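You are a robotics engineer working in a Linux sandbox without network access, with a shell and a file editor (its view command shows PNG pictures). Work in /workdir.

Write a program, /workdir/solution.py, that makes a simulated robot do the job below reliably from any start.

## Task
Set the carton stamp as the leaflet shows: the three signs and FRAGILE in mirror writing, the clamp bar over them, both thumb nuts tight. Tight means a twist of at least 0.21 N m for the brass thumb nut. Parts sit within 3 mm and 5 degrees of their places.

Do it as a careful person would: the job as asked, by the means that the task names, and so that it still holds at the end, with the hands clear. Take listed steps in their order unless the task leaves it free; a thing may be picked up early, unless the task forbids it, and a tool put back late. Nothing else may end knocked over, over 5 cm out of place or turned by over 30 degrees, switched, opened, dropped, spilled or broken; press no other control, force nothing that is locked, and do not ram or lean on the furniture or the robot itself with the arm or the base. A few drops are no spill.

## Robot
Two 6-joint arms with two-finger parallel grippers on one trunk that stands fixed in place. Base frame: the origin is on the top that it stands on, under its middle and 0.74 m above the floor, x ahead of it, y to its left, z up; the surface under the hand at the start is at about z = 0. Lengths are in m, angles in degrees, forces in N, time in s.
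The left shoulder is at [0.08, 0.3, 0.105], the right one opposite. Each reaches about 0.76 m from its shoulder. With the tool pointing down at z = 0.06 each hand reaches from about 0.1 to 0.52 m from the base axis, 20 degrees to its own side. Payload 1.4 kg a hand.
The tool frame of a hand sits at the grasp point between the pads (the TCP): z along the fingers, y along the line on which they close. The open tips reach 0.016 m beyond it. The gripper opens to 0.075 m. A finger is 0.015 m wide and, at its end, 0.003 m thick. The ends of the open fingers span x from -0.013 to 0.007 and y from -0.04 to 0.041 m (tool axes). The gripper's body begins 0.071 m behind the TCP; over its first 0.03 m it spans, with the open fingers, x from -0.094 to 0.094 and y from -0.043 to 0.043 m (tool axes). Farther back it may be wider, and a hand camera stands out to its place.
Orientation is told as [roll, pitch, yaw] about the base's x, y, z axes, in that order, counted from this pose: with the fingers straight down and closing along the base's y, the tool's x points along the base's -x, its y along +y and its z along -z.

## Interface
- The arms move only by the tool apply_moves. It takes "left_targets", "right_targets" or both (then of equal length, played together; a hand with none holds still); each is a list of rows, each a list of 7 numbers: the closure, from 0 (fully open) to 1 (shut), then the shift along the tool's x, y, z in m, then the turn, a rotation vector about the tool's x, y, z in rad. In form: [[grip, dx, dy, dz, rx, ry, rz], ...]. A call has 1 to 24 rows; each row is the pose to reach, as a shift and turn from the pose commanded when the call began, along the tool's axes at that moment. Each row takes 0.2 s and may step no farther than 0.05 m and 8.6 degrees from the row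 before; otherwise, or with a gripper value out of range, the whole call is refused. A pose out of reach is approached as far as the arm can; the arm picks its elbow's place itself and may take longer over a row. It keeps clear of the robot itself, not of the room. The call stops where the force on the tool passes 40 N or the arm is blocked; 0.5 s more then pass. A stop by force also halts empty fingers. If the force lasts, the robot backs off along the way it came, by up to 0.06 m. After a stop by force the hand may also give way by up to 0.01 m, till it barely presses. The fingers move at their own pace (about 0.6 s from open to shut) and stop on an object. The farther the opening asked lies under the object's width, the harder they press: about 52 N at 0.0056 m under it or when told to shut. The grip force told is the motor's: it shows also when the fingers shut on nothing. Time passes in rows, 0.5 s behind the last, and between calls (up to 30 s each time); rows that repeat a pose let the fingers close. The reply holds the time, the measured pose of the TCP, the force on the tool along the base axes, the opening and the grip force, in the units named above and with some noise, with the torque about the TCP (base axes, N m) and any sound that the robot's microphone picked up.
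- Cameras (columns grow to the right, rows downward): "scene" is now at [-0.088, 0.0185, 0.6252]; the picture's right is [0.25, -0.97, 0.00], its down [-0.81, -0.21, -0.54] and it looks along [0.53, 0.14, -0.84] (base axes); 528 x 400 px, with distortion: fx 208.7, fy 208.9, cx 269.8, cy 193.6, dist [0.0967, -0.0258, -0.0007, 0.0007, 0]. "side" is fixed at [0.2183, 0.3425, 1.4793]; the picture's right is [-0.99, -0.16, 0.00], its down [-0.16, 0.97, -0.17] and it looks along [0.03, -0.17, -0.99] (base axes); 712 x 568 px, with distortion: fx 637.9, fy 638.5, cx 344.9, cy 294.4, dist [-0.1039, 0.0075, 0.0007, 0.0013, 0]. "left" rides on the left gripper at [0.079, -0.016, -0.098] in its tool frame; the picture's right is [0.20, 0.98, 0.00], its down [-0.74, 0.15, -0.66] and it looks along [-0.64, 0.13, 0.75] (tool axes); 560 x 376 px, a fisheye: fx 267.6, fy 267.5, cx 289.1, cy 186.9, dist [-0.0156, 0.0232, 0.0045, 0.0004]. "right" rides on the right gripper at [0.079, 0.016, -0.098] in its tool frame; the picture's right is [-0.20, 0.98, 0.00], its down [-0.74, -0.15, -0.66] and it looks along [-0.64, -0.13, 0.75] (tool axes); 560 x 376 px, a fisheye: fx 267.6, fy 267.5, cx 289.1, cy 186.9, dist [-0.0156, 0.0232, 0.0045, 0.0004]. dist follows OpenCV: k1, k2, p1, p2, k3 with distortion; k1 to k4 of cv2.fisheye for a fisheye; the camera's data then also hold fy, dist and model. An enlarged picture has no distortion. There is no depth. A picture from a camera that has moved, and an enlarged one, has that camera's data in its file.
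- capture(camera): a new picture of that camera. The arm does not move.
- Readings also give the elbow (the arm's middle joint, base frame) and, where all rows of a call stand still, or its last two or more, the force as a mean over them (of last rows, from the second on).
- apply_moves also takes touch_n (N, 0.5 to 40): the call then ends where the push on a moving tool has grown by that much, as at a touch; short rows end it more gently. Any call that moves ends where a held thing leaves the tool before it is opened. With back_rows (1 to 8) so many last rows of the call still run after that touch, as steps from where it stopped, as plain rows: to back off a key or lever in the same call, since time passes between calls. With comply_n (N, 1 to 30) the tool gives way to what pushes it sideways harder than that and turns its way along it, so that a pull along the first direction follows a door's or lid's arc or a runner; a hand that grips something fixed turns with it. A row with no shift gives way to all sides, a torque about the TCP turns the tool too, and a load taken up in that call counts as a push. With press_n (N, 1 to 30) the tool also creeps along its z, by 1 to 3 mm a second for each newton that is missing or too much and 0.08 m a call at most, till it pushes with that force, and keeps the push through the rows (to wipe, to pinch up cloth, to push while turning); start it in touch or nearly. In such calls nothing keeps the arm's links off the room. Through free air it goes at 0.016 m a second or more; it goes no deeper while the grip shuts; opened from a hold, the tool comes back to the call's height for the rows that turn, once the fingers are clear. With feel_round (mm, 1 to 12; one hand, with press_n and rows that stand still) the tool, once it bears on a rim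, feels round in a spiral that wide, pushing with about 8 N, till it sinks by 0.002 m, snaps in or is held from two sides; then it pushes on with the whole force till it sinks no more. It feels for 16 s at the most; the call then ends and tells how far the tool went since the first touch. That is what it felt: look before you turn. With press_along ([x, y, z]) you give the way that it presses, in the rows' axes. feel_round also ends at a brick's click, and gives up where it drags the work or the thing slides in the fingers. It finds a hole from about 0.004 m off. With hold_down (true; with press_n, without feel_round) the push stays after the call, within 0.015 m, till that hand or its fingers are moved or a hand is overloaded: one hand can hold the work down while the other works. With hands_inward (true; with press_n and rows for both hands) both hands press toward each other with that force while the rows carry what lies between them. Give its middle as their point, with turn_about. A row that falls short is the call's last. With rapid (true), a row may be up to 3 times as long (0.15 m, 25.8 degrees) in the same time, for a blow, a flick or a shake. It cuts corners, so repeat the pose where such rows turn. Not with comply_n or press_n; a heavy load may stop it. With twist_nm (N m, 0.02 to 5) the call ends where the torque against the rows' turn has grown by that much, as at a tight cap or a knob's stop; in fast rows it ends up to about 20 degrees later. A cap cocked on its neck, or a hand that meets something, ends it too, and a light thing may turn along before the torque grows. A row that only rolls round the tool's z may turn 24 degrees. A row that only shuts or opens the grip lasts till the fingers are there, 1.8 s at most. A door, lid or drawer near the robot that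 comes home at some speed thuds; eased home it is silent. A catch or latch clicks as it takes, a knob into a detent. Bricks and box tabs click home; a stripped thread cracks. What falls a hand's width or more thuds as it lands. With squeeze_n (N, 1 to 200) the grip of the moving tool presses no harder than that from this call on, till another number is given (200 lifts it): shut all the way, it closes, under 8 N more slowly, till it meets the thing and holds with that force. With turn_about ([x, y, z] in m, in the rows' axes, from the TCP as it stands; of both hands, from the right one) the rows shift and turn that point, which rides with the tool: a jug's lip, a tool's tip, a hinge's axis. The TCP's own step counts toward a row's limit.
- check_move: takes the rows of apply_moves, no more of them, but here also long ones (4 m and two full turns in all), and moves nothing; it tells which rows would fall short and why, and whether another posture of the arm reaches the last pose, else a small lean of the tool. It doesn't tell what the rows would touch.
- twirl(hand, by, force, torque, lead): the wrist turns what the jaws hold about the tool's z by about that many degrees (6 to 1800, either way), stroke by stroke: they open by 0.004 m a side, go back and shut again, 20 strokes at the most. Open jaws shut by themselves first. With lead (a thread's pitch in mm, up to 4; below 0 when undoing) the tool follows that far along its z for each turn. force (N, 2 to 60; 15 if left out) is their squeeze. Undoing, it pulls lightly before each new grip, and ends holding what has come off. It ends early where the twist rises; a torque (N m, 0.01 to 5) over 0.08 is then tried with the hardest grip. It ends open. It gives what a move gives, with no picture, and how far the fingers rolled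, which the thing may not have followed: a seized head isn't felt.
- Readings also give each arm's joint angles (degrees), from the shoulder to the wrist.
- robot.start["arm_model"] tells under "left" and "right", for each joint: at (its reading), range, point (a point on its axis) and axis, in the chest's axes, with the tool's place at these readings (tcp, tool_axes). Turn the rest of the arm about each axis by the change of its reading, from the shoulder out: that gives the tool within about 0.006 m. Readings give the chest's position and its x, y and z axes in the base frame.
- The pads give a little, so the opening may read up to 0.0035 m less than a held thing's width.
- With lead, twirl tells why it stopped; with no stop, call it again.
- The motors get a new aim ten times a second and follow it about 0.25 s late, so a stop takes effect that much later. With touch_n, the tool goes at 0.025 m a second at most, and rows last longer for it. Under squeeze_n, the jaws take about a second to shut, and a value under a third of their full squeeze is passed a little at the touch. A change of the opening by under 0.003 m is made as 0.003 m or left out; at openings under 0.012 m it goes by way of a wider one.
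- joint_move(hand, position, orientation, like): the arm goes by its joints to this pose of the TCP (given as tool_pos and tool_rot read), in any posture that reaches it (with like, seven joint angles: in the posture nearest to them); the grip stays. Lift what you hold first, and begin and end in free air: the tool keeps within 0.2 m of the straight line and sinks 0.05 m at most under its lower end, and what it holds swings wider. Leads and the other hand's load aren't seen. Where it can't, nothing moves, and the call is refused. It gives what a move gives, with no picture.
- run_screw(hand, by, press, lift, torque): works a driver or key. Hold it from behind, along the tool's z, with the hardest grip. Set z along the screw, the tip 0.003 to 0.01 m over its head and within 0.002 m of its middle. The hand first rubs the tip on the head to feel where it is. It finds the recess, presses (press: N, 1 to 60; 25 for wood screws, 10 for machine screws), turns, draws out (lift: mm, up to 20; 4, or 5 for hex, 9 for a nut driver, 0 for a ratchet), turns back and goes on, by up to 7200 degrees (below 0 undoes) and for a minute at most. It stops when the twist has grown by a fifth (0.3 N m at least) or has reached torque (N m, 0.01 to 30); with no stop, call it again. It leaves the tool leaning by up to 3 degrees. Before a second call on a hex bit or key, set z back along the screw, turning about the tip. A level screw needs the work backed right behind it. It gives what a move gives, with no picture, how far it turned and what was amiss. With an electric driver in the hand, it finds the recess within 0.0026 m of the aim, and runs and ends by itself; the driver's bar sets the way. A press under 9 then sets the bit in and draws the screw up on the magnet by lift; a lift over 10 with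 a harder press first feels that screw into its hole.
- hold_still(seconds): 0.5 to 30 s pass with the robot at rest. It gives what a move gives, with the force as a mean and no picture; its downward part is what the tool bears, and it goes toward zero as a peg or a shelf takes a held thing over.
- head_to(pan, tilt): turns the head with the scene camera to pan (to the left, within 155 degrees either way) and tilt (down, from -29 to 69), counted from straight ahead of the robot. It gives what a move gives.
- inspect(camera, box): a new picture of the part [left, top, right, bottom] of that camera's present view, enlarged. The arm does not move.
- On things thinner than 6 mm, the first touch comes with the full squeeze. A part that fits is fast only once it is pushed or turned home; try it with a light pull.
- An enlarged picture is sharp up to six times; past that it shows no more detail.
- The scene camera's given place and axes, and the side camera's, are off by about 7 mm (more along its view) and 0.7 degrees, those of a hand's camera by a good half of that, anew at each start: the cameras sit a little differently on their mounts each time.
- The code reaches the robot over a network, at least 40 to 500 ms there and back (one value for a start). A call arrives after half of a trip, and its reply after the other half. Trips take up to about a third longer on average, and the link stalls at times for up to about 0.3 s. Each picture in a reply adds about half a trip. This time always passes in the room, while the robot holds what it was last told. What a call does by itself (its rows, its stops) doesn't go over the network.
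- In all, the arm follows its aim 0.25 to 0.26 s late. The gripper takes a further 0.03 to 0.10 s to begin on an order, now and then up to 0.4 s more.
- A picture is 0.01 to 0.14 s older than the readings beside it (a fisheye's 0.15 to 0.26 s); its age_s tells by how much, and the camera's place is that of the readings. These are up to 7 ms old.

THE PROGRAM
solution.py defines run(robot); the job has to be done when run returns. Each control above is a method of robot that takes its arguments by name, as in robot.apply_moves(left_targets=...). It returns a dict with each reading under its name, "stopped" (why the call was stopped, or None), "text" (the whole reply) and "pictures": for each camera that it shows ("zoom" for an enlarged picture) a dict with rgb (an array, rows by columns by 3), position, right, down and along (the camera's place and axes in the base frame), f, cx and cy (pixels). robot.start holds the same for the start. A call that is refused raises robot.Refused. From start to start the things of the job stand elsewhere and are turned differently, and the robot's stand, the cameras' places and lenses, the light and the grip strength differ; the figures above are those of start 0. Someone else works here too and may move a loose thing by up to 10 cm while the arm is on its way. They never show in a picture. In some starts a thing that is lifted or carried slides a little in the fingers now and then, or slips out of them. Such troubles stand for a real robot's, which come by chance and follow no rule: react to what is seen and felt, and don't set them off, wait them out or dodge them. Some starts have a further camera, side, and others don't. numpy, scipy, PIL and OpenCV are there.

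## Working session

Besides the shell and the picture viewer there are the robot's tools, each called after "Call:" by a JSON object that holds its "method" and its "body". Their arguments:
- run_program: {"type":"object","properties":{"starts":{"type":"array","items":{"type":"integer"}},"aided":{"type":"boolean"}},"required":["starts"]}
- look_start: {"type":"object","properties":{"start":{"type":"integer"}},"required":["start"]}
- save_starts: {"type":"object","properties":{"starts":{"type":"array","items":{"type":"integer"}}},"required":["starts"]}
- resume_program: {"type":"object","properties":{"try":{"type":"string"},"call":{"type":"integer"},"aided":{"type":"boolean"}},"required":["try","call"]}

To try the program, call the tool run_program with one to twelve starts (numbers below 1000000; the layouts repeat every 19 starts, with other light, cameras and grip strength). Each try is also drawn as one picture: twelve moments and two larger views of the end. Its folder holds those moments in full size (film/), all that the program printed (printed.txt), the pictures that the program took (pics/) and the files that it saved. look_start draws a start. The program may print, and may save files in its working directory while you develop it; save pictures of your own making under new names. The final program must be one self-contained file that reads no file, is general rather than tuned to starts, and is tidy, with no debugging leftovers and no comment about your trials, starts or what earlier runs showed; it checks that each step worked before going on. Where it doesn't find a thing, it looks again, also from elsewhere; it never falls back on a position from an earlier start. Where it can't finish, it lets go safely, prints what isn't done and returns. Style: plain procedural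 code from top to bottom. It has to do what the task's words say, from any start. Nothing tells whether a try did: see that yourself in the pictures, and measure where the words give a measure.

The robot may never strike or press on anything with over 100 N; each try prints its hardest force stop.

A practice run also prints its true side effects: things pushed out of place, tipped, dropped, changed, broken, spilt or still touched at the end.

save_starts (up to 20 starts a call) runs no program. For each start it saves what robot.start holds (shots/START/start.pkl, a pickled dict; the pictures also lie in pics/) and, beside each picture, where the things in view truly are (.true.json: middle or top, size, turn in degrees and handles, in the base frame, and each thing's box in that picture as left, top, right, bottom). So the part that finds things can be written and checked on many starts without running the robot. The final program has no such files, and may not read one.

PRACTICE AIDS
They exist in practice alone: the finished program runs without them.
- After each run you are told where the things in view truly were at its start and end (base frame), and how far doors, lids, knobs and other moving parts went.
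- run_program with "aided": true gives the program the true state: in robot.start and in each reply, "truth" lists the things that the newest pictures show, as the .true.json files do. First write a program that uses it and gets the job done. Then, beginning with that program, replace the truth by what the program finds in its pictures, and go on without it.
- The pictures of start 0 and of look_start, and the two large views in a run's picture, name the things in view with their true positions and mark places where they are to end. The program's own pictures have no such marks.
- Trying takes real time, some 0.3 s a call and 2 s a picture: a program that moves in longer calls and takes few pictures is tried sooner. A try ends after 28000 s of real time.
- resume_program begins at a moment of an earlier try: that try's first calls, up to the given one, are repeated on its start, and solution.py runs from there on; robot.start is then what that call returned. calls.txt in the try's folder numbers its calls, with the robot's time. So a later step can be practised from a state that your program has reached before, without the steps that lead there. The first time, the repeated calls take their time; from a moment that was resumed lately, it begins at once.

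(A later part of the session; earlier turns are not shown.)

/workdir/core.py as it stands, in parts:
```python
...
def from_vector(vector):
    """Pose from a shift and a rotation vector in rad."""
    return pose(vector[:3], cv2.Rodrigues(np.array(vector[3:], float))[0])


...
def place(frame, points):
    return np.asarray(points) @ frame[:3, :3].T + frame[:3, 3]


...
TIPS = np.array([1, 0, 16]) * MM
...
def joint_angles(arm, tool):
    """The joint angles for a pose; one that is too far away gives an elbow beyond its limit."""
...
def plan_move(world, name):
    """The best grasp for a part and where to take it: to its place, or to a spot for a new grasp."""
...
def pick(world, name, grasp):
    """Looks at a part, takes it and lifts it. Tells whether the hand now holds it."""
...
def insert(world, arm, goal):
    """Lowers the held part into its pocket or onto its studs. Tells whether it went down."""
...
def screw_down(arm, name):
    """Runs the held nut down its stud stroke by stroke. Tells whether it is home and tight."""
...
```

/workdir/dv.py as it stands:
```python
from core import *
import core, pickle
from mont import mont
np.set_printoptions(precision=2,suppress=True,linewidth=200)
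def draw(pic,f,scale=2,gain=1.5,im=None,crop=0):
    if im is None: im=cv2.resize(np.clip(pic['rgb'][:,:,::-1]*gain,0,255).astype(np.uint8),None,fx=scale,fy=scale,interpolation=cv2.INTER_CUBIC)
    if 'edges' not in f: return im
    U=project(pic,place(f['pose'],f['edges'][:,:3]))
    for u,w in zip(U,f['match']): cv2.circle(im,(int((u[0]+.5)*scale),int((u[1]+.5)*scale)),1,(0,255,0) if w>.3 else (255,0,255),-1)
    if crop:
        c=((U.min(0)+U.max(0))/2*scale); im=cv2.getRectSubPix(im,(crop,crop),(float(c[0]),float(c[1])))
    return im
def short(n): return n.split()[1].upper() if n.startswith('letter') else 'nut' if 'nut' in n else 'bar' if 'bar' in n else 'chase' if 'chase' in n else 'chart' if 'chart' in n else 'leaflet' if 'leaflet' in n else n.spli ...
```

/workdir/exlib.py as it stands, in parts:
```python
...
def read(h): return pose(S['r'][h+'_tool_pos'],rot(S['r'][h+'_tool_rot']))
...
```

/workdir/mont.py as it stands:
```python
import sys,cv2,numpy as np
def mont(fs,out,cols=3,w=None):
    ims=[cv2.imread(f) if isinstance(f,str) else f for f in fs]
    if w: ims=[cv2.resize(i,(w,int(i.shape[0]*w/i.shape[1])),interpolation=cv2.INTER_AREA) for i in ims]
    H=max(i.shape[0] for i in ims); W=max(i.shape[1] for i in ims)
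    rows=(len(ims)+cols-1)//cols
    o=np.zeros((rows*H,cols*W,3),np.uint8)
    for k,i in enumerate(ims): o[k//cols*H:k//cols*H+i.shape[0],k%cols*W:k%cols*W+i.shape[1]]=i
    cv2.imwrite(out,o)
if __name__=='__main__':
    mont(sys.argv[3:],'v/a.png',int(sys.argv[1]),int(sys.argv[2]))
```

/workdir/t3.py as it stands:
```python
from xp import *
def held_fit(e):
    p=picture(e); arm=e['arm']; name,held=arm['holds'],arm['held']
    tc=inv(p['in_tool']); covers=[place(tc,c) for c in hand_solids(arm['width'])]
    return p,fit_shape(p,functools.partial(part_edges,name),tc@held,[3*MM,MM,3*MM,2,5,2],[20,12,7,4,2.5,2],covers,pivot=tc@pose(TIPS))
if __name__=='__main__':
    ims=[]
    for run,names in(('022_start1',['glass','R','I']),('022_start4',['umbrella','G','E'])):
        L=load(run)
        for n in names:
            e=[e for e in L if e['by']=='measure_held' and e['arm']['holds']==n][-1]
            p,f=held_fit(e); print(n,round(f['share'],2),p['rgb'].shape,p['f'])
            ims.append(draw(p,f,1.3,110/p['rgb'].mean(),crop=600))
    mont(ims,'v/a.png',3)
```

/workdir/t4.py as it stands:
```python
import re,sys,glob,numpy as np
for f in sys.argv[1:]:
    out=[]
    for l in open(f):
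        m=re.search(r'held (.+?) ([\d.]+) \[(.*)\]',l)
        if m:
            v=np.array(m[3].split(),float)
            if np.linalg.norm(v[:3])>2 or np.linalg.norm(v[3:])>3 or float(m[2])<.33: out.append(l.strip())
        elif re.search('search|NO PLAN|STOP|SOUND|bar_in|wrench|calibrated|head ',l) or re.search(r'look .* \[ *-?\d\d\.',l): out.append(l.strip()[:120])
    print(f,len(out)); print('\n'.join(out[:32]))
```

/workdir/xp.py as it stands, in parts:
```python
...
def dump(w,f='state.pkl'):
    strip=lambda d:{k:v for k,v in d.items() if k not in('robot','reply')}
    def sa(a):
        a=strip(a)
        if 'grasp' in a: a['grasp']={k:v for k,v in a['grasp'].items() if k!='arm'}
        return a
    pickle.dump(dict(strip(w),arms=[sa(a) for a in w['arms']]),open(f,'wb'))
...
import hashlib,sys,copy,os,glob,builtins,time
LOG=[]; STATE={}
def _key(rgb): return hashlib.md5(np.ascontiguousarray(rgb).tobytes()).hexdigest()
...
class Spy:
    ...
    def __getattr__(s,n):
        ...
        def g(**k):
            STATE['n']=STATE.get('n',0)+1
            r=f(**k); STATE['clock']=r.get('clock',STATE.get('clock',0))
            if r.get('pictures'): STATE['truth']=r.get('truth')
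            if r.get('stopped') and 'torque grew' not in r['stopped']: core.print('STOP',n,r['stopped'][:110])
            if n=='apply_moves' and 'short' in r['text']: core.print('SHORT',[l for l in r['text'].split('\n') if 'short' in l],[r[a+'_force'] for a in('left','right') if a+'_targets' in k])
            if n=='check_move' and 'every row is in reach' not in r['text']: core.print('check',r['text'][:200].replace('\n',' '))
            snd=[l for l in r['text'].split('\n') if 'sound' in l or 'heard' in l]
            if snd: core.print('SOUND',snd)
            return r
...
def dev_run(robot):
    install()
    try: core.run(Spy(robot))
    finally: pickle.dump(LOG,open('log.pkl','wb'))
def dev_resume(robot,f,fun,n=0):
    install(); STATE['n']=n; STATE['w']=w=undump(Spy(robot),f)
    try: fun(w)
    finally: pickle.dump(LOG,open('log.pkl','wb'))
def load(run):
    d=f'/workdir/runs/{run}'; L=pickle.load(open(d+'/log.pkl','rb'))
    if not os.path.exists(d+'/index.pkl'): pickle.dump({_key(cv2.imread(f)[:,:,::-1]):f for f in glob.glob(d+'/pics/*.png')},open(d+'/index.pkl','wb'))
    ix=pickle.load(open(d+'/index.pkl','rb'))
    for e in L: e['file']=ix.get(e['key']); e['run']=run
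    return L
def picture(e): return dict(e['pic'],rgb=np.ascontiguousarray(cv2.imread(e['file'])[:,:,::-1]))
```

```bash
cd /workdir && awk -F'[][ ]' '$2>=490 && $2<=720' runs/024_start7/trace.txt | cut -c1-170 | head -90
```

```text
[491 825]   line [[-0.4, 0.3, -0.2]]
[492 827]   sunk [[-0.3, 0.3, 4.0]] [1.0, 1.3, 6.5] None
[493 827] held first nut 0.86 [ 0.1 -0.1 -0.2  0.2 -0.2  0.1]
[496 831] held first nut 0.84 [-0.1  0.1  0.  -0.1  0.2 -0.2]
[497 831] chase 0.67 72 [ 0.19  0.12  0.06 -0.02  0.06  0.05]
[498 835]   line [[-1.6, -0.7, -1.2]]
[500 840]   line [[-1.1, 0.8, -0.4]]
[502 844]   line [[-0.5, -0.1, -0.4]]
[503 846]   sunk [[-0.7, -1.4, 0.5]] [0.5, 0.5, 3.7] None
[504 846] held first nut 0.87 [ 0.3  0.1 -0.1 -0.  -0.5 -0.1]
[510 860]   nut 0.77 [314.4 -27.3  28. ] 0.5
[517 878]   nut 0.73 [315.4 -28.7  27.5] 0.6
[521 887] SHORT ["right hand out of reach, approached as far as the arm can: row 1 (row 1: the arm can't take that pose from this posture; short by 0.0 m and 4.0 degrees)
[524 894]   nut 0.86 [315.2 -29.   27.9] 0.6
[529 900]   nut 0.9 [316.4 -28.5  28. ] 0.6
[536 916]   nut 0.76 [316.3 -28.9  26.4] 0.5
[543 932]   nut 0.75 [316.1 -28.7  25.9] 0.4
[547 942] SHORT ["right hand out of reach, approached as far as the arm can: row 1 (row 1: the arm can't take that pose from this posture; short by 0.0 m and 3.0 degrees)
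[550 948]   nut 0.82 [315.6 -29.3  26.5] 0.5
[555 953]   nut 0.85 [317.  -28.8  26.6] 0.5
[562 970]   nut 0.75 [316.3 -28.7  25. ] 0.4
[569 986]   nut 0.74 [316.9 -28.9  24.3] 0.4
[573 995] SHORT ["right hand out of reach, approached as far as the arm can: row 1 (row 1: the arm can't take that pose from this posture; short by 0.0 m and 3.0 degrees)
[576 1002]   nut 0.84 [316.5 -29.4  24.6] 0.5
[583 1017]   nut 0.87 [317.7 -27.7  24.4] 0.6
[590 1033]   nut 0.88 [316.7 -29.1  24.3] 0.7
[595 1039]   nut 0.91 [317.8 -28.6  24.2] 0.6
[597 1042] STOP apply_moves stopped in row 3 (right hand): the held thing left the tool; the commanded pose is now the measured one
[600 1044]   nut 0.88 [319.7 -29.5  23.9] 0.6
[607 1060]   nut 0.76 [318.  -29.2  23.7] 0.5
[614 1076]   nut 0.77 [318.1 -29.3  23.1] 0.4
[621 1092]   nut 0.7 [318.8 -29.7  22.9] 0.4
[628 1108]   nut 0.7 [319.2 -29.7  22.6] 0.5
[632 1118] SHORT ["right hand out of reach, approached as far as the arm can: row 1 (row 1: the arm can't take that pose from this posture; short by 0.0 m and 3.0 degrees
[635 1124]   nut 0.83 [319.4 -29.8  22.8] 0.6
[642 1144]   nut 0.75 [320.7 -28.8  21.3] 0.6
[649 1168]   nut 0.13 [317.3 -28.1  20.2] 0.6
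[651 1170] NOT SET first nut
[651 1170] search first nut
```

```bash
cd /workdir && sed -n '503,526p' runs/024_start7/calls.txt | cut -c1-260; grep -n "calibrated" runs/024_start7/trace.txt | tail -1 | cut -c1-250;  grep "PLAN first" runs/024_start7/trace.txt | head -3; ls runs/024_start7 | head -30
```

```text
503 846.3 s apply_moves
504 846.4 s inspect
505 851.9 s apply_moves
506 852.9 s apply_moves
507 854.1 s apply_moves
508 859.4 s apply_moves
509 860.4 s apply_moves
510 860.5 s inspect
511 861.8 s apply_moves
512 868.4 s apply_moves
513 869.3 s apply_moves
514 870.5 s apply_moves
515 875.9 s apply_moves
516 877.6 s apply_moves
517 877.7 s inspect
518 879.1 s apply_moves
519 884.5 s apply_moves
520 885.7 s apply_moves
521 887.3 s apply_moves
522 892.7 s apply_moves
523 894.0 s apply_moves
524 894.0 s inspect
525 895.8 s apply_moves
526 897.0 s apply_moves
29:[58 94] calibrated [0.5 0.6 0.8 0.9 0.5 0.7] [ 0.3 -0.1 -0.4 -0.4 -0.6  0.4  0.2  0.3  0.   1.2 -0.4  0.7  0.  -0.   0.3 -0.2  0.2 -0.2  0.3 -2.6 -0. ]
[475 792] PLAN first nut 792.3 right 60 0.0 [ 0.32 -0.03  0.02]
[738 1305] PLAN first nut 1298.4 right 0 0.0 [ 0.32 -0.03  0.02]
[828 1463] PLAN first nut 1303.5 left 60 0.0 [ 0.32 -0.03  0.02]
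calls.txt
film
film.png
log.pkl
pics
printed.txt
solution.py
state_A.pkl
state_E.pkl
state_F.pkl
state_G.pkl
state_I.pkl
state_L.pkl
state_R.pkl
state_arrows.pkl
state_bar.pkl
state_glass.pkl
state_ready.pkl
state_umbrella.pkl
trace.txt
```

View /workdir/runs/024_start7/film.png

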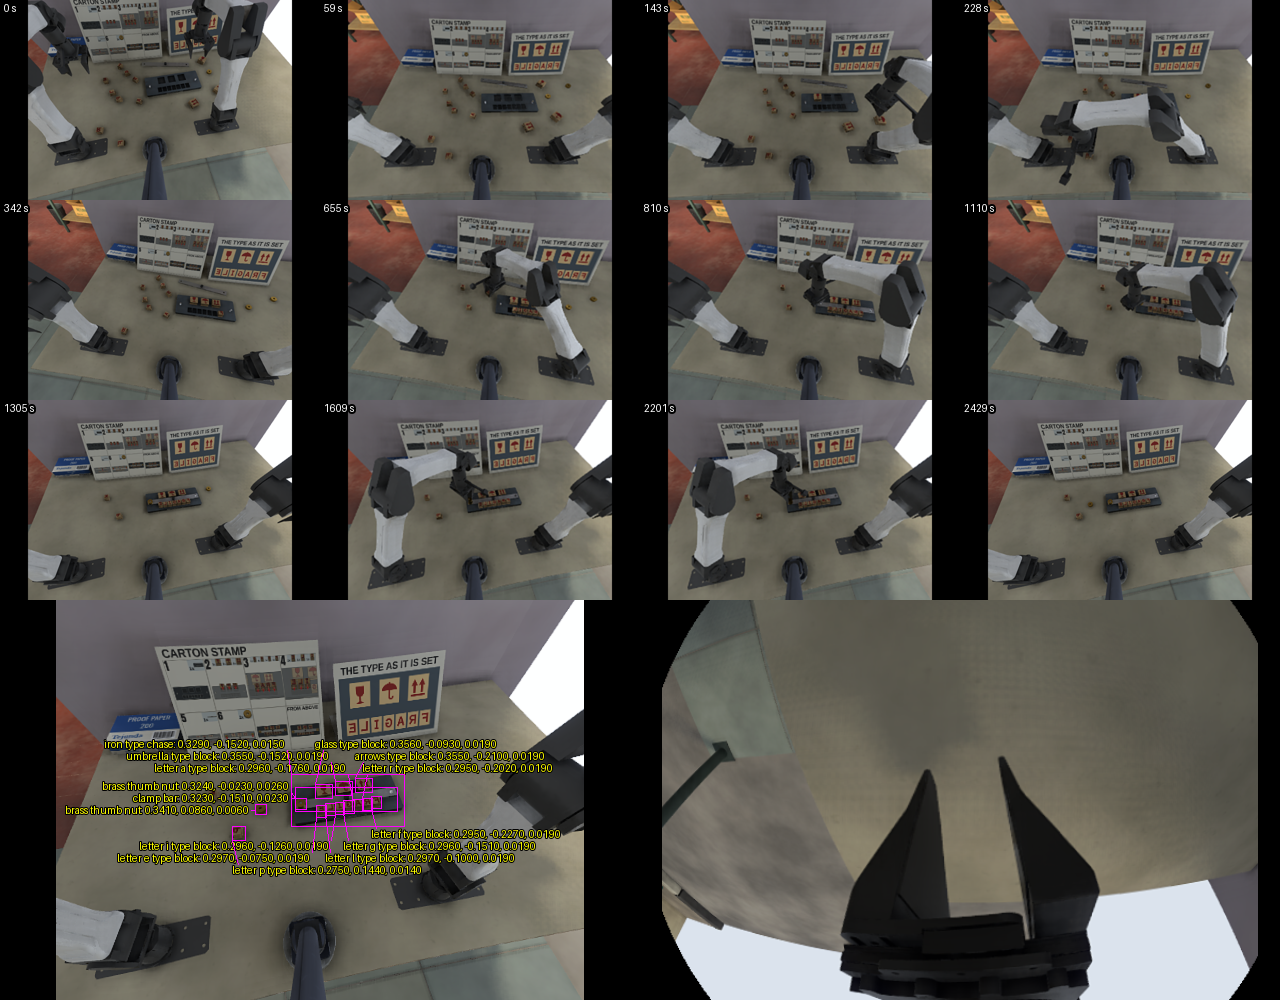

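```bash
cd /workdir && awk -F'[][ ]' '$2>=130 && $2<=150' runs/024_start10/trace.txt | cut -c1-170; echo; awk -F'[][ ]' '$2>=1108 && $2<=1125 || $2>=1190 && $2<=1215' runs/024_start7/trace.txt | cut -c1-150; python3 t4.py runs/024_start*/trace.txt | grep -v "calibrated\|head chase\|STOP" | cut -c1-140 | head -70
```

```text
[130 238] grasp [ 0.3 -0.4 -1.5] 0.0211
[132 239] held F 0.62 [ 0.5  0.2 -1.1 -0.2 -0.5 -0.6]
[135 246] held F 0.62 [-0.1  0.1  0.3  0.1  0.4 -0. ]
[139 253] STOP apply_moves stopped in row 4 (left hand): the held thing left the tool; the commanded pose is now the measured one
[139 253] PLAN F 252.8 left 270 0.0 [ 0.29 -0.03  0.01]
[144 262] look F 0.61 [-6.7  0.6  0.2] 0.1
[146 267] grasp [ 0.3 -0.7 -0.8] 0.0208
[148 269] held F 0.72 [-0.2  0.3  0.1 -0.3  1.2 -0. ]
[150 274] held F 0.79 [ 0.   0.1 -0.6 -0.  -0.3 -0.1]

[1109 1975] PLAN first nut 1975.1 left 0 0.0 [ 0.32 -0.03  0.02]
[1112 1978] look first nut 0.74 [0.4 0.1 1.8] 0.3
[1114 1983] grasp [-1.  -0.1  0.4] 0.0262
[1115 1984] STOP apply_moves stopped in row 5 (left hand): the held thing left the tool; the commanded pose is now the measured one
[1115 1984] LOST after lift 0.0 stopped in row 5 (left hand): the held thing left the tool; the commanded pose is now the measured one
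[1117 1987] PLAN first nut 1986.9 left 60 0.0 [ 0.32 -0.03  0.02]
[1121 1992] look first nut 0.85 [-3.   1.7 -0.1] 0.2
[1123 1997] grasp [-0.3 -0.9 -0.2] 0.0262
[1125 1998] held first nut 0.79 [-0.2 -0.   0.3  0.3 -0.6 -0.2]
[1193 2109] PLAN first nut 2108.9 left 60 0.0 [ 0.32 -0.03  0.02]
[1196 2112] look first nut 0.82 [ 0.2 -0.1  1.5] 0.3
[1198 2117] grasp [-0.7 -0.5  0.2] 0.0262
[1200 2118] held first nut 0.79 [-0.4  0.  -0.1  0.3 -0.6  0.3]
[1201 2120] STOP apply_moves stopped in row 5 (left hand): the held thing left the tool; the commanded pose is now the measured one
[1201 2120] LOST first nut stopped in row 5 (left hand): the held thing left the tool; the commanded pose is now the measured one
[1203 2123] search first nut
[1206 2129] PLAN first nut 2129.0 left 240 0.0 [ 0.32 -0.03  0.02]
[1209 2133] look first nut 0.81 [-0.6  1.   3.3] 0.1
[1211 2138] grasp [-0.6 -0.7 -0.3] 0.0262
[1213 2140] held first nut 0.92 [-0.8  0.1 -0.2 -0.1 -0.4 -0.6]
runs/024_start10/trace.txt 28
[177 324] held R 0.55 [ 1.2  0.3 -2.1 -0.2  0.3 -0.4]
[202 375] held A 0.52 [ 2.6 -1.2 -2.9  1.4  1.7  0.4]
[210 391] held A 0.57 [-2.8  1.1  3.2 -1.  -1.  -0.2]
[248 458] held I 0.6 [ 0.6 -0.2 -2.5 -0.2  0.2  0.3]
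[305 568] held L 0.68 [-2.7  2.   2.6 -3.4 -1.2 -2.8]
[338 634] held E 0.63 [ 0.6  0.3 -2.  -0.   0.6 -0.3]
[359 680] held E 0.66 [ 2.1 -1.  -1.7  1.3  1.2  0.4]
[367 696] held E 0.49 [ 1.6 -0.8 -1.9  1.6  0.8  1.7]
[373 707] held E 0.7 [-3.9  1.8  4.  -3.2 -2.1 -2.3]
[381 723] held E 0.68 [ 2.2 -0.9 -1.9  1.4  1.2  0.5]
[389 739] held E 0.66 [-1.8  1.   1.4 -1.3 -1.  -0.3]
[534 1062] wrench 16 0.51
[679 1374] wrench 18 0.55
runs/024_start3/trace.txt 21
[84 149] held umbrella 0.56 [-0.8 -0.3 -2.1 -0.1  1.1  0. ]
[217 400] held G 0.58 [-0.4  1.5  1.2 -3.   1.2 -0.8]
[235 430] held I 0.51 [-0.3 -1.2 -0.4  2.9 -0.7  0.8]
[252 456] held L 0.57 [ 1.9 -1.4 -1.8  1.   1.   0.2]
[268 489] held L 0.64 [-3.2  1.6  2.9 -1.9 -2.2 -1.4]
[478 930] wrench 20 0.55
[617 1225] wrench 22 0.58
runs/024_start5/trace.txt 20
[58 104] search glass
[518 821] held first nut 0.61 [ 0.  -0.1  0.   0.3  0.2 -4.2]
[524 832] held first nut 0.8 [ 0.4 -0.  -0.   0.7  0.  -5.1]
[619 1053] wrench 12 0.55
[734 1297] wrench 14 0.51
runs/024_start6/trace.txt 23
[192 351] search R
[264 487] held A 0.52 [ 3.1 -0.  -2.3  0.   3.3  0.1]
[270 498] held A 0.67 [-3.3 -0.   2.3  0.2 -3.4 -0. ]
[380 703] held L 0.58 [ 4.4 -0.4 -3.5 -0.2  4.   0.2]
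[388 719] held L 0.63 [-4.3  0.   4.1  0.6 -3.4  0.2]
[447 829] held bar 0.67 [ 1.3  0.1 -0.6  0.5  5.7 -0.4]
[580 1114] wrench 16 0.55
[715 1412] wrench 14 0.51
runs/024_start7/trace.txt 57
[92 150] look umbrella 0.61 [-20.3  -8.7  -0.2] 0.4
[206 316] NO PLAN R [0.13 0.23]
[206 316] search R
[651 1170] search first nut
[754 1336] held first nut 0.48 [ 2.7  0.7 -3.   2.5 -4.9  1.2]
[757 1340] held first nut 0.66 [-2.4 -0.6  2.8 -2.4  5.3 -0.5]
[763 1351] held first nut 0.5 [ 2.4  0.7 -2.7  2.8 -6.1  2.3]
[766 1355] held first nut 0.67 [-2.6 -0.9  2.9 -2.8  6.1 -1.7]
[781 1381] held first nut 0.47 [ 3.   0.9 -3.3  2.4 -6.8  2.4]
[784 1386] held first nut 0.67 [-2.7 -1.   3.  -2.4  7.  -1.9]
[790 1396] held first nut 0.61 [ 2.5  0.5 -2.5 -0.3  1.3 -1. ]
[793 1401] held first nut 0.63 [-2.5 -0.5  2.6  0.1 -1.5  0.3]
[821 1451] held first nut 0.61 [ 2.2  0.5 -2.4 -0.1  1.5 -0.8]
[824 1456] held first nut 0.81 [-2.3 -0.6  2.5  0.1 -1.9  0.6]
[876 1558] held first nut 0.79 [ 1.4 -0.3 -1.4 -0.1  1.1 -0.5]
[903 1604] held first nut 0.65 [ 1.7 -0.4 -2.   0.   1.4  0.1]
runs/024_start8/trace.txt 31
[59 103] search glass
[106 161] held umbrella 0.57 [ 0.3  2.1  0.8 -1.6 -0.3 -0.6]
[192 309] held A 0.4 [ 0.9  0.1 -1.8  0.   2.3 -0.6]
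[194 316] held A 0.49 [-1.3 -1.5 -0.1  2.8 -3.3  2.1]
[202 332] held A 0.5 [ 2.2  0.8 -0.6 -2.1  4.2 -1.3]
[222 366] held G 0.55 [ 1.3  0.3 -2.  -0.1  0.3 -0.5]
[225 373] held G 0.48 [ 0.2 -1.8 -0.1  3.5 -0.3  2. ]
[251 421] held I 0.47 [-0.2 -2.  -1.5  2.8 -4.1  0.5]
[261 441] held I 0.52 [-0.7  1.4  1.5 -1.5  1.8  0.4]
[277 468] held L 0.46 [ 0.8 -0.  -2.5 -0.4  0.5  0.2]
[279 473] held L 0.53 [-0.7 -1.2  1.9  3.   0.2  1.5]
[306 522] held E 0.56 [ 0.7  0.3 -2.9 -0.1  0.4 -0.9]
[309 528] held E 0.49 [-0.2 -1.4  0.4  3.  -0.   1.4]
[350 608] held first nut 0.56 [ 1.   0.2 -1.3  0.4 -0.  -4.1]
[466 857] wrench 20 0.54
```

```bash
cd /workdir && python3 - <<'E'
s=open('xp.py').read()
s=s.replace("LOG=[]; STATE={}","LOG=[]; STATE={}; CALLS=[]")
s=s.replace("            if r.get('pictures'): STATE['truth']","            CALLS.append(dict(n=STATE['n'],call=n,args=k,by=sys._getframe(2).f_code.co_name,reply={a:b for a,b in r.items() if a not in('pictures','truth')},aims={a['name']:a['aim'].copy() for a in STATE['w']['arms']} if 'w' in STATE else None))\n            if r.get('pictures'): STATE['truth']")
s=s.replace("finally: pickle.dump(LOG,open('log.pkl','wb'))","finally: pickle.dump(LOG,open('log.pkl','wb')); pickle.dump(CALLS,open('calls.pkl','wb'))")
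open('xp.py','w').write(s)
E
cat > solution.py <<'E'
import sys; sys.path.insert(0,'/workdir')
from xp import *
def go(w):
    n='first nut'
    g,goal=core.plan_move(w,n); arm=g['arm']
    if core.pick(w,n,g) and core.insert(w,arm,goal):
        core.DEV_MARK(w,'on')
        print(core.screw_down(arm,n))
def run(robot): dev_resume(robot,'/workdir/runs/024_start7/state_bar.pkl',go,475)
E
grep MARK runs/024_start7/trace.txt | tail -1
```

```text
[475 792] MARK bar 475
```

Call:
{"method": "resume_program", "body": {"try": "024_start7", "call": 475, "aided": true}}

```text
start 7: the program ran to its end; ended at 963 s after 88 calls; force stops 0; side effects: none; picture: runs/025_start7/film.png
truly, at the start (base frame, m): letter f type block middle [0.056, 0.14, 0.014], turned -2.0 degrees; letter r type block middle [0.131, 0.231, 0.014], turned 81.0 degrees; letter a type block middle [0.245, 0.045, 0.014], turned -23.0 degrees; letter g type block middle [0.438, 0.093, 0.014], turned 19.0 degrees; letter i type block middle [0.497, 0.129, 0.014], turned 61.0 degrees; letter l type block middle [0.321, 0.177, 0.014], turned -172.0 degrees; letter e type block middle [0.384, 0.051, 0.014], turned 138.0 degrees; arrows type block middle [0.182, -0.228, 0.014], turned 17.0 degrees; umbrella type block middle [0.235, -0.379, 0.014], turned -145.0 degrees; glass type block middle [0.455, -0.361, 0.014], turned -136.0 degrees; clamp bar middle [0.473, -0.138, 0.009], turned 78.0 degrees; brass thumb nut middle [0.441, -0.515, 0.006], turned 99.0 degrees; brass thumb nut middle [0.366, -0.378, 0.006], turned -179.0 degrees; letter k type block middle [0.407, 0.21, 0.014], turned -90.0 degrees; iron type chase middle [0.327, -0.15, 0.015], turned -90.0 degrees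; letter p type block middle [0.275, 0.144, 0.014], turned 0.0 degrees
truly, at the end (base frame, m): letter f type block middle [0.294, -0.227, 0.019], turned -90.0 degrees; letter r type block middle [0.295, -0.201, 0.019], turned -91.0 degrees; letter a type block middle [0.295, -0.176, 0.019], turned -90.0 degrees; letter g type block middle [0.295, -0.151, 0.019], turned -90.0 degrees; letter i type block middle [0.295, -0.125, 0.019], turned -90.0 degrees; letter l type block middle [0.295, -0.1, 0.019], turned -90.0 degrees; letter e type block middle [0.298, -0.074, 0.022], turned -90.0 degrees; arrows type block middle [0.354, -0.209, 0.019], turned -90.0 degrees; umbrella type block middle [0.354, -0.151, 0.019], turned -90.0 degrees; glass type block middle [0.355, -0.093, 0.019], turned -90.0 degrees; clamp bar middle [0.322, -0.15, 0.023], turned 90.0 degrees; brass thumb nut middle [0.322, -0.022, 0.029], turned 92.0 degrees; brass thumb nut middle [0.366, -0.378, 0.006], turned -179.0 degrees; iron type chase middle [0.328, -0.151, 0.015], turned -90.0 degrees; letter p type block middle [0.275, 0.144, 0.014], turned 0.0 degrees; letter k type block middle [0.407, 0.21, 0.014], turned -90.0 degrees
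[510] SHORT ["right hand out of reach, approached as far as the arm can: row 1 (row 1: the arm can't take that pose from this posture; short by 0.0 m and 3.0 degrees)"] [[1.9, 3.0, -1.1]]
[529] SHORT ["right hand out of reach, approached as far as the arm can: row 1 (row 1: the arm can't take that pose from this posture; short by 0.0 m and 3.0 degrees)"] [[3.4, 3.4, -0.5]]
[548] SHORT ["right hand out of reach, approached as far as the arm can: row 1 (row 1: the arm can't take that pose from this posture; short by 0.0 m and 3.0 degrees)"] [[1.5, 1.8, -1.8]]
[558] STOP apply_moves stopped in row 1 (right hand): the held thing left the tool; the commanded pose is now the measured one
False
```

```bash
cd /workdir && cat > t8.py <<'E'
import sys
from dv import *
C=pickle.load(open(f'runs/{sys.argv[1]}/calls.pkl','rb')); a,b=int(sys.argv[2]),int(sys.argv[3])
for c in C:
    if a<=c['n']<=b and c['call']=='apply_moves':
        s='left' if 'left_targets' in c['args'] else 'right'; r=c['reply']; rows=c['args'][s+'_targets']
        arm=dict(side=1 if s=='left' else -1)
        aim=c['aims'][s]@from_vector(np.array(rows[-1][1:]))
        print(c['n'],c['by'][:8],len(rows),round(r['clock'],1),'cmd',joint_angles(arm,aim).round(1),'got',np.delete(r[s+'_joint angles'],2),'dp',((r[s+'_tool_pos']-aim[:3,3])*1e3).round(1),'F',r[s+'_force'],r[s+'_torque'][2],r[s+'_grip_width'],(r['stopped'] or '')[:60])
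        if len(sys.argv)>4: print(r['text'][:700])
E
python3 t8.py 025_start7 500 530; python3 t8.py 025_start7 509 510 v
```

```text
500 set_grip 2 842.6 cmd [ 55.4  24.9  92.6  58.9  90.2 -84.9] got [ 55.2  25.6  92.1  59.1  90.2 -84.5] dp [ 1.1 -0.9 -3. ] F [2.8, 3.8, 0.9] 0.01 0.0262 
501 screw_do 24 850.5 cmd [42.2 26.1 91.  59.4 90.2 74.4] got [42.3 26.9 90.6 59.4 90.  72.9] dp [-0.7  1.1 -3. ] F [4.1, 3.6, 1.2] 0.14 0.0262 
502 screw_do 2 851.4 cmd [42.  24.9 92.8 58.8 90.2 81.7] got [42.1 25.8 92.2 58.9 90.  80. ] dp [-0.8  1.2 -3.2] F [2.7, 2.2, -0.6] 0.15 0.0262 
503 set_grip 2 852.6 cmd [42.  24.9 92.8 58.8 90.2 81.7] got [42.2 25.4 92.6 58.9 90.1 81.2] dp [-1.7  0.8 -2.1] F [1.1, 2.8, 0.6] 0.1 0.0465 
504 screw_do 24 858.0 cmd [ 55.   27.3  89.   60.1  90.2 -70.9] got [ 54.8  28.   88.9  60.1  90.2 -70.4] dp [ 0.9 -1.3 -3.9] F [3.3, 4.6, 0.7] -0.07 0.0465 
505 screw_do 3 859.7 cmd [ 55.4  25.   92.4  59.   90.2 -84.9] got [ 55.3  25.9  92.   59.5  89.5 -84.1] dp [-2.3 -0.4 -4.6] F [-0.4, -0.4, -0.4] -0.07 0.0469 
507 set_grip 2 861.2 cmd [ 55.4  25.   92.4  59.   90.2 -84.9] got [ 56.6  25.6  92.2  58.3  85.6 -84.8] dp [-15.4  14.9  -6. ] F [-1.1, 6.5, -0.4] -0.04 0.0 
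508 screw_do 24 866.6 cmd [42.2 26.2 90.8 59.5 90.2 74.4] got [42.9 26.9 89.6 57.4 88.2 74.2] dp [ 3.2 16.4  2.8] F [5.6, 8.0, 0.6] 0.08 0.0 
509 screw_do 2 867.6 cmd [42.1 25.  92.6 58.9 90.2 81.7] got [42.8 25.8 91.3 56.6 88.6 81.8] dp [ 4.3 17.5  2.6] F [2.0, 4.0, 0.6] 0.08 0.0 
510 set_grip 2 869.0 cmd [42.1 25.  92.6 58.9 90.2 81.7] got [42.9 25.8 90.8 51.7 87.6 81.9] dp [18.7 35.2  8.5] F [1.9, 3.0, -1.1] 0.07 0.0458 
511 screw_do 24 874.4 cmd [ 54.8  27.3  88.9  60.1  90.2 -70.8] got [ 53.3  24.3  94.5  64.5  91.2 -70. ] dp [-17.7 -44.7  -2.3] F [3.0, 3.6, 3.5] -0.18 0.0462 
512 screw_do 3 875.6 cmd [ 55.2  25.   92.4  59.   90.2 -84.9] got [ 54.1  21.7  97.7  63.7  90.2 -84.6] dp [-21.  -41.   -2.5] F [1.7, 1.3, 2.2] -0.07 0.0462 
514 set_grip 2 876.9 cmd [ 55.2  25.   92.4  59.   90.2 -84.9] got [ 54.3  21.6  98.2  64.8  90.2 -84.7] dp [-25.7 -46.6  -3.4] F [-0.4, -0.7, 2.1] -0.05 0.0297 
515 screw_do 24 878.0 cmd [42.  26.2 90.8 59.5 90.2 74.4] got [ 54.1  22.1  97.6  65.5  90.3 -82.7] dp [-25.8 -43.6  -1.3] F [1.3, 3.9, 3.6] -0.27 0.0294 stopped in row 3 (right hand): the torque grew by the amount
516 set_grip 2 879.3 cmd [ 54.1  22.1  97.6  65.5  90.3 -82.7] got [ 54.2  21.8  97.8  64.7  90.1 -83. ] dp [0.7 3.2 0.7] F [1.1, 3.1, 1.1] -0.06 0.0455 
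517 screw_do 4 880.7 cmd [ 55.2  24.9  92.6  58.9  90.2 -84.9] got [ 54.4  24.1  94.5  66.4  90.4 -83.6] dp [-20.3 -37.5  -2.3] F [-3.5, -7.3, 1.4] -0.1 0.0458 
519 set_grip 2 882.0 cmd [ 55.2  24.9  92.6  58.9  90.2 -84.9] got [ 55.4  24.1  94.3  61.1  88.4 -84.8] dp [-15.2 -10.2  -4. ] F [-3.9, -2.5, -1.1] -0.02 0.0 
520 screw_do 24 888.6 cmd [41.9 26.1 91.  59.4 90.2 74.4] got [43.1 27.  90.3 56.9 86.5 73.7] dp [-3.5 21.5  1.4] F [0.9, 6.1, -1.0] 0.09 0.0 
521 screw_do 2 889.5 cmd [41.8 24.9 92.8 58.8 90.2 81.7] got [42.6 25.6 92.1 55.7 87.4 81.2] dp [ 1.4 20.   1.6] F [2.3, 5.8, 0.2] 0.04 0.0 
522 set_grip 2 890.9 cmd [41.8 24.9 92.8 58.8 90.2 81.7] got [42.6 25.4 92.  50.7 86.6 82. ] dp [16.2 36.7  7.2] F [3.8, 7.5, -1.8] 0.01 0.0451 
523 screw_do 24 896.3 cmd [ 54.9  26.4  90.3  59.6  90.2 -77.6] got [ 54.6  27.   90.4  59.7  89.5 -77.6] dp [-1.  -1.2 -4.5] F [3.3, 6.0, 0.2] -0.05 0.0458 
524 screw_do 2 897.3 cmd [ 55.1  25.2  92.1  59.   90.2 -84.9] got [ 55.   25.6  92.4  59.   89.  -84.4] dp [-3.5 -0.2 -4.8] F [1.9, 3.2, 0.9] -0.1 0.0458 
526 set_grip 2 899.0 cmd [ 55.1  25.2  92.1  59.   90.2 -84.9] got [ 56.3  25.2  92.6  57.7  85.3 -85.2] dp [-15.9  16.5  -5. ] F [-1.9, 5.4, -0.3] -0.04 0.0 
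527 screw_do 24 904.4 cmd [41.9 26.4 90.5 59.5 90.2 74.4] got [42.5 26.9 90.  56.7 88.1 73.7] dp [ 3.3 16.2  1.4] F [-0.6, 3.1, 0.2] 0.07 0.0 
528 screw_do 2 905.4 cmd [41.7 25.2 92.3 59.  90.2 81.7] got [42.3 25.8 91.7 55.9 88.1 80.7] dp [ 4.  16.9  1.7] F [4.1, 6.2, 1.7] 0.04 0.0 
529 set_grip 2 906.8 cmd [41.7 25.2 92.3 59.  90.2 81.7] got [42.4 25.7 91.4 50.8 87.  81.1] dp [18.3 34.9  7.4] F [3.4, 3.4, -0.5] 0.04 0.0455 
530 screw_do 24 912.2 cmd [ 54.7  27.5  88.7  60.1  90.2 -70.8] got [ 53.5  24.6  93.9  65.2  90.9 -70.3] dp [-18.7 -43.2  -1.5] F [4.5, 2.1, 1.8] -0.14 0.0458 
509 screw_do 2 867.6 cmd [42.1 25.  92.6 58.9 90.2 81.7] got [42.8 25.8 91.3 56.6 88.6 81.8] dp [ 4.3 17.5  2.6] F [2.0, 4.0, 0.6] 0.08 0.0 
clock: 867.6
left_tool_pos: [0.0915, 0.5101, 0.1204]
left_tool_rot: [1.2, 2.1, 82.2]
left_force: [0.1, 1.1, -0.1]
left_torque: [0.02, -0.02, 0.01]
left_grip_width: 0.029
left_grip_force: 0.0
left_joint angles: [-80.9, -1.4, 0.0, 107.4, 76.1, 91.1, 1.3]
left_elbow: [0.0622, 0.313, 0.369]
right_tool_pos: [0.3214, 0.0071, 0.046]
right_tool_rot: [6.4, 0.5, -38.9]
right_force: [2.0, 4.0, 0.6]
right_torque: [0.06, -0.01, 0.08]
right_grip_width: 0.0
right_grip_force: 43.9
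right_joint angles: [42.8, 25.8, 0.0, 91.3, 56.6, 88.6, 81.8]
right_elbow: [0.1589, -0.2081, 0.3429]
right joints allow a turn about the tool's z of: [30.0, -210.0]
chest position: [0.0, 0.0001, 0.1049]
chest axes: [[1.0, 0.0, 0.0
510 set_grip 2 869.0 cmd [42.1 25.  92.6 58.9 90.2 81.7] got [42.9 25.8 90.8 51.7 87.6 81.9] dp [18.7 35.2  8.5] F [1.9, 3.0, -1.1] 0.07 0.0458 
clock: 869.0
left_tool_pos: [0.0915, 0.5101, 0.1204]
left_tool_rot: [1.2, 2.1, 82.2]
left_force: [0.3, -0.6, 0.6]
left_mean force: [-0.36, 0.36, -0.15]
left_torque: [0.0, -0.01, -0.03]
left_grip_width: 0.029
left_grip_force: 0.1
left_joint angles: [-80.9, -1.4, 0.0, 107.4, 76.1, 91.1, 1.3]
left_elbow: [0.0622, 0.313, 0.369]
right_tool_pos: [0.3358, 0.0248, 0.0519]
right_tool_rot: [11.9, 0.7, -38.7]
right_force: [1.9, 3.0, -1.1]
right_mean force: [1.18, 1.86, -0.6]
right_torque: [0.08, -0.04, 0.07]
right_grip_width: 0.0458
right_grip_force: 0.1
right_joint angles: [42.9, 25.8, 0.0, 90.8, 51.7, 87.6, 81.9]
right_elbow: [0.1589, -0.2081, 0.3429]
right hand out of reach, approached as far as the
```

```bash
cd /workdir && cat > t9.py <<'E'
import sys
from xp import *
L=[e for e in load(sys.argv[1]) if e['by']=='look_at_nut'][:int(sys.argv[2])]
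tr=[l for l in open(f'runs/{sys.argv[1]}/trace.txt') if '  nut' in l]
ims=[]
for e,l in zip(L,tr):
    p=picture(e); v=np.array(l.split('[')[2].split(']')[0].split(),float)*1e-3
    tool=p['eye']@inv(p['in_tool'])
    print(l.strip(),'in tool',(place(inv(tool),v)*1e3).round(1),'tips',(place(tool,TIPS)*1e3).round(1))
    ims.append(e['file'])
import subprocess; subprocess.run(['python3','mont.py','4','320']+ims[:8])
E
python3 t9.py 025_start7 8; head -20 runs/025_start7/trace.txt | cut -c1-150; python3 t9.py 024_start3 14 | cut -c1-150 ; python3 t9.py 025_start7 8 >/dev/null
```

```text
[499 841]   nut 0.79 [314.3 -27.8  28. ] 0.5 in tool [-1.7  0.5  8.8] tips [316.5 -29.4  20.8]
[506 860]   nut 0.74 [315.3 -28.7  27.6] 0.4 in tool [ 3.1 -1.4  8.4] tips [312.7 -28.3  20. ]
[513 876]   nut 0.83 [315.2 -29.5  28.2] 0.4 in tool [-12.1 -43.9   6.1] tips [293.1 -70.6  23.6]
[518 881]   nut 0.82 [316.4 -28.7  28.5] 0.4 in tool [-10.6 -43.    5.6] tips [293.3 -68.   24.8]
[525 897]   nut 0.78 [315.9 -28.4  26.5] 0.3 in tool [ 2.3 -1.8  9. ] tips [313.5 -28.7  19.6]
[532 913]   nut 0.82 [315.4 -29.   27.3] 0.4 in tool [-12.  -44.1   6.9] tips [293.5 -70.3  24.1]
[537 919]   nut 0.83 [317.4 -28.8  27.8] 0.4 in tool [-10.7 -42.7   7.7] tips [294.8 -67.7  25.9]
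[544 935]   nut 0.72 [316.6 -28.9  25.1] 0.4 in tool [ 1.5 -2.1 10.1] tips [314.6 -30.1  19.3]
[478 798] look first nut 0.86 [-1.1  3.1  7.7] 0.0
[480 803] grasp [ 0.1 -0.2  0.4] 0.0259
[482 805] held first nut 0.82 [ 0.6  0.2  0.5 -0.2 -0.3 -0.1]
[485 812] held first nut 0.84 [ 0.3  0.  -0.1 -0.1  0.3 -0.2]
[486 812] chase 0.69 74 [ 0.09  0.21 -0.04 -0.02  0.06  0.07]
[487 816]   line [[-1.5, 0.2, -0.7]]
[489 820]   line [[-0.9, -0.4, -1.4]]
[491 825]   line [[-0.6, -0.3, -0.3]]
[492 827]   sunk [[-0.6, -1.5, 0.6]] [0.5, 1.1, 3.9] None
[493 827] held first nut 0.87 [ 0.1 -0.  -0.  -0.  -0.5  0. ]
[493 827] MARK on 493
[499 841]   nut 0.79 [314.3 -27.8  28. ] 0.5
[506 860]   nut 0.74 [315.3 -28.7  27.6] 0.4
[510 869] SHORT ["right hand out of reach, approached as far as the arm can: row 1 (row 1: the arm can't take that pose from this posture; short by 0.
[513 876]   nut 0.83 [315.2 -29.5  28.2] 0.4
[518 881]   nut 0.82 [316.4 -28.7  28.5] 0.4
[525 897]   nut 0.78 [315.9 -28.4  26.5] 0.3
[529 907] SHORT ["right hand out of reach, approached as far as the arm can: row 1 (row 1: the arm can't take that pose from this posture; short by 0.
[532 913]   nut 0.82 [315.4 -29.   27.3] 0.4
[537 919]   nut 0.83 [317.4 -28.8  27.8] 0.4
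[385 719]   nut 0.75 [ 319.3 -172.2   27.4] 0.2 in tool [-1.6 -0.8 11.2] tips [ 319.6 -174.9   22.6]
[392 735]   nut 0.72 [ 319.2 -171.7   27.1] 0.2 in tool [-2.9 -1.8 11.6] tips [ 319.2 -176.    22.7]
[399 752]   nut 0.73 [ 319.1 -171.8   26.4] 0.2 in tool [-1.9 -2.6 12.1] tips [ 317.9 -175.5   22.5]
[406 769]   nut 0.72 [ 318.7 -172.3   25.5] 0.3 in tool [-1.9 -1.5 13.1] tips [ 318.6 -175.5   22.6]
[413 785]   nut 0.71 [ 318.9 -171.9   25.4] 0.3 in tool [-2.3 -1.9 13.5] tips [ 318.6 -175.7   23. ]
[420 802]   nut 0.72 [ 319.2 -172.    24.4] 0.3 in tool [-0.6 -1.9 13.7] tips [ 318.2 -174.3   22.1]
[427 818]   nut 0.74 [ 319.  -171.6   23.8] 0.3 in tool [-3.1 -2.4 14.3] tips [ 318.6 -176.4   22.1]
[434 835]   nut 0.75 [ 318.9 -172.    23.2] 0.4 in tool [-1.9 -2.  15.1] tips [ 318.3 -175.5   22.3]
[441 852]   nut 0.73 [ 319.1 -172.1   22.5] 0.3 in tool [-1.9 -1.8 16. ] tips [ 318.7 -175.5   22.5]
[448 868]   nut 0.67 [ 318.9 -172.    22.1] 0.4 in tool [-2.3 -2.6 16.6] tips [ 318.  -176.1   22.7]
[455 888]   nut 0.63 [ 318.9 -172.    21.6] 0.4 in tool [-3.1 -3.1 17. ] tips [ 317.9 -177.    22.6]
[462 908]   nut 0.62 [ 318.8 -171.9   20.9] 0.4 in tool [-2.9 -2.5 17.7] tips [ 318.3 -176.5   22.7]
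[467 915]   nut 0.65 [ 318.6 -172.4   20.5] 0.4 in tool [-1.2 -1.4 18.2] tips [ 318.3 -175.    22.7]
[481 932]   nut 0.61 [ 318.8 -172.1   20.9] 0.3 in tool [ 0.4  0.4 18. ] tips [ 319.3 -172.6   22.9]
```

View /workdir/v/a.png

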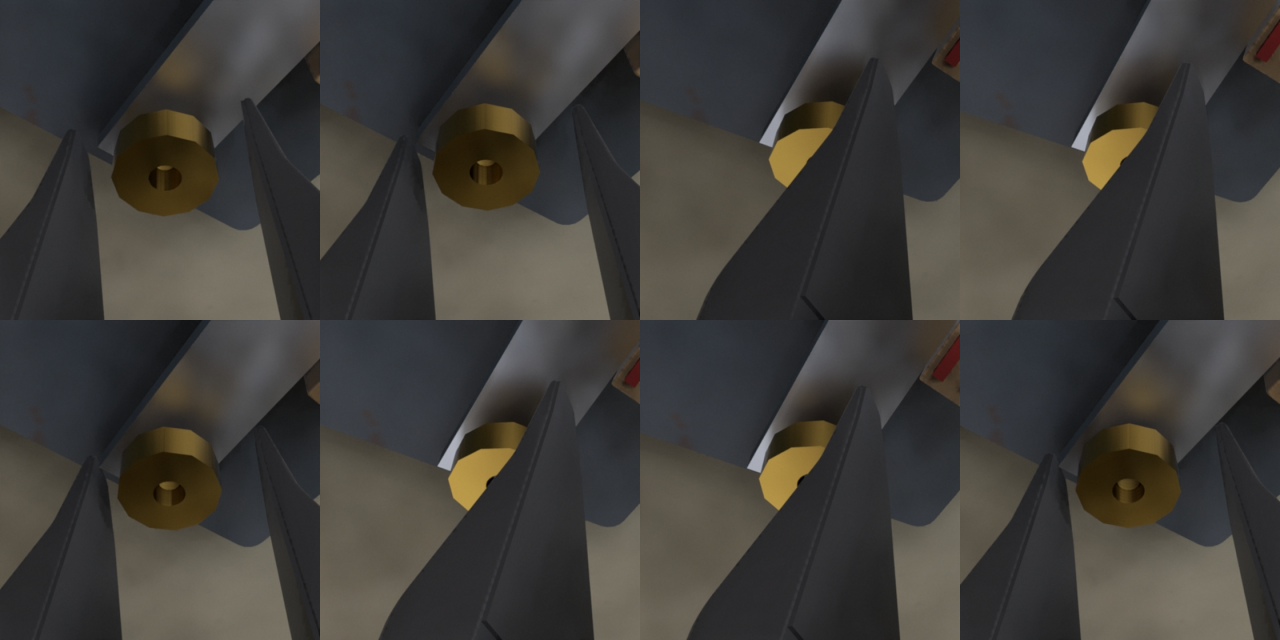

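```bash
cd /workdir
awk -F'[][ ]' '$2>=258 && $2<=278 || $2>=374 && $2<=395' runs/024_start6/trace.txt | cut -c1-150; cat t6.py
```

```text
[258 475]   line [[-0.8, -0.3, -1.0], [-0.8, -0.3, -0.9]]
[260 480]   line [[-0.3, 0.4, -0.1], [-0.3, 0.4, -0.1]]
[261 482]   sunk [[-0.4, -0.3, 8.0], [-0.4, -0.3, 8.1]] [4.2, -4.5, 9.5] None
[264 487] held A 0.52 [ 3.1 -0.  -2.3  0.   3.3  0.1]
[265 487] chase 0.84 179 [-0.74  0.81 -0.   -0.    0.    0.05]
[266 491]   line [[-0.5, -0.4, -0.1], [-0.5, -0.5, -0.3]]
[267 493]   sunk [[-0.9, -0.6, 10.5], [-0.9, -0.7, 10.5]] [2.5, -1.5, 9.3] None
[270 498] held A 0.67 [-3.3 -0.   2.3  0.2 -3.4 -0. ]
[271 498] chase 0.85 179 [-0.89  0.55 -0.42  0.01  0.05 -0.  ]
[272 502]   line [[-1.3, -0.2, 0.6], [-1.3, -0.3, 0.6]]
[274 506]   line [[0.1, 0.4, 0.3], [0.0, 0.4, 0.3]]
[275 509]   sunk [[0.8, -0.5, 0.2], [0.7, -0.4, 0.1]] [0.5, -0.1, 3.4] None
[278 512] chase 0.71 168 [-0.64  1.01  0.24 -0.02 -0.02  0.02]
[375 694] grasp [-0.2  0.8  0.9] 0.021
[377 696] held L 0.67 [ 1.1  0.7 -1.4 -0.3  0.3 -0.7]
[380 703] held L 0.58 [ 4.4 -0.4 -3.5 -0.2  4.   0.2]
[381 703] chase 0.78 134 [-0.82  0.95 -0.11  0.03 -0.05 -0.1 ]
[382 707]   line [[-1.1, 0.9, -0.4], [-1.1, 0.9, -0.5]]
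[384 712]   line [[0.3, 0.3, 0.2], [0.3, 0.4, 0.3]]
[385 714]   sunk [[0.4, 0.2, 10.1], [0.4, 0.2, 10.1]] [2.0, 0.3, 10.5] None
[388 719] held L 0.63 [-4.3  0.   4.1  0.6 -3.4  0.2]
[389 719] chase 0.76 132 [-0.93  0.95 -0.03  0.01 -0.01 -0.09]
[390 722]   line [[-0.8, -0.5, -0.1], [-0.8, -0.5, -0.2]]
[392 727]   line [[-0.6, 0.9, -1.1], [-0.6, 1.0, -1.1]]
[394 732]   line [[-0.3, -1.4, 0.4], [-0.2, -1.5, 0.5]]
from t3 import *
for run in sys.argv[1:]:
    L=load(run); prev=None; out=[]
    for e in L:
        if e['by']=='measure_held':
            n=e['arm']['holds']
            if e['up']!='pick': e['arm']['held']=prev
            p,f=held_fit(e); h=p['in_tool']@f['pose']; d=V(h@inv(e['arm']['held'])); prev=h
            dd=(h[:3,3]-e['arm']['held'][:3,3])*1e3
            out.append(f"{n[:3]}{'P' if e['up']=='pick' else ''} {f['share']:.2f} {dd[0]:.1f},{dd[1]:.1f},{dd[2]:.1f}/{d[4]:.1f}")
        if e['by']=='look_at_part' and 'zoom' in e['file']:
            n=e['name']; p=picture(e); f=fit_part(p,n,e['parts'][n],3*MM,4); out.append(f"\nlook {n[:3]} {f['share']:.2f} z{f['pose'][2,3]*1e3:.1f}")
    print(run,' | '.join(out))
```

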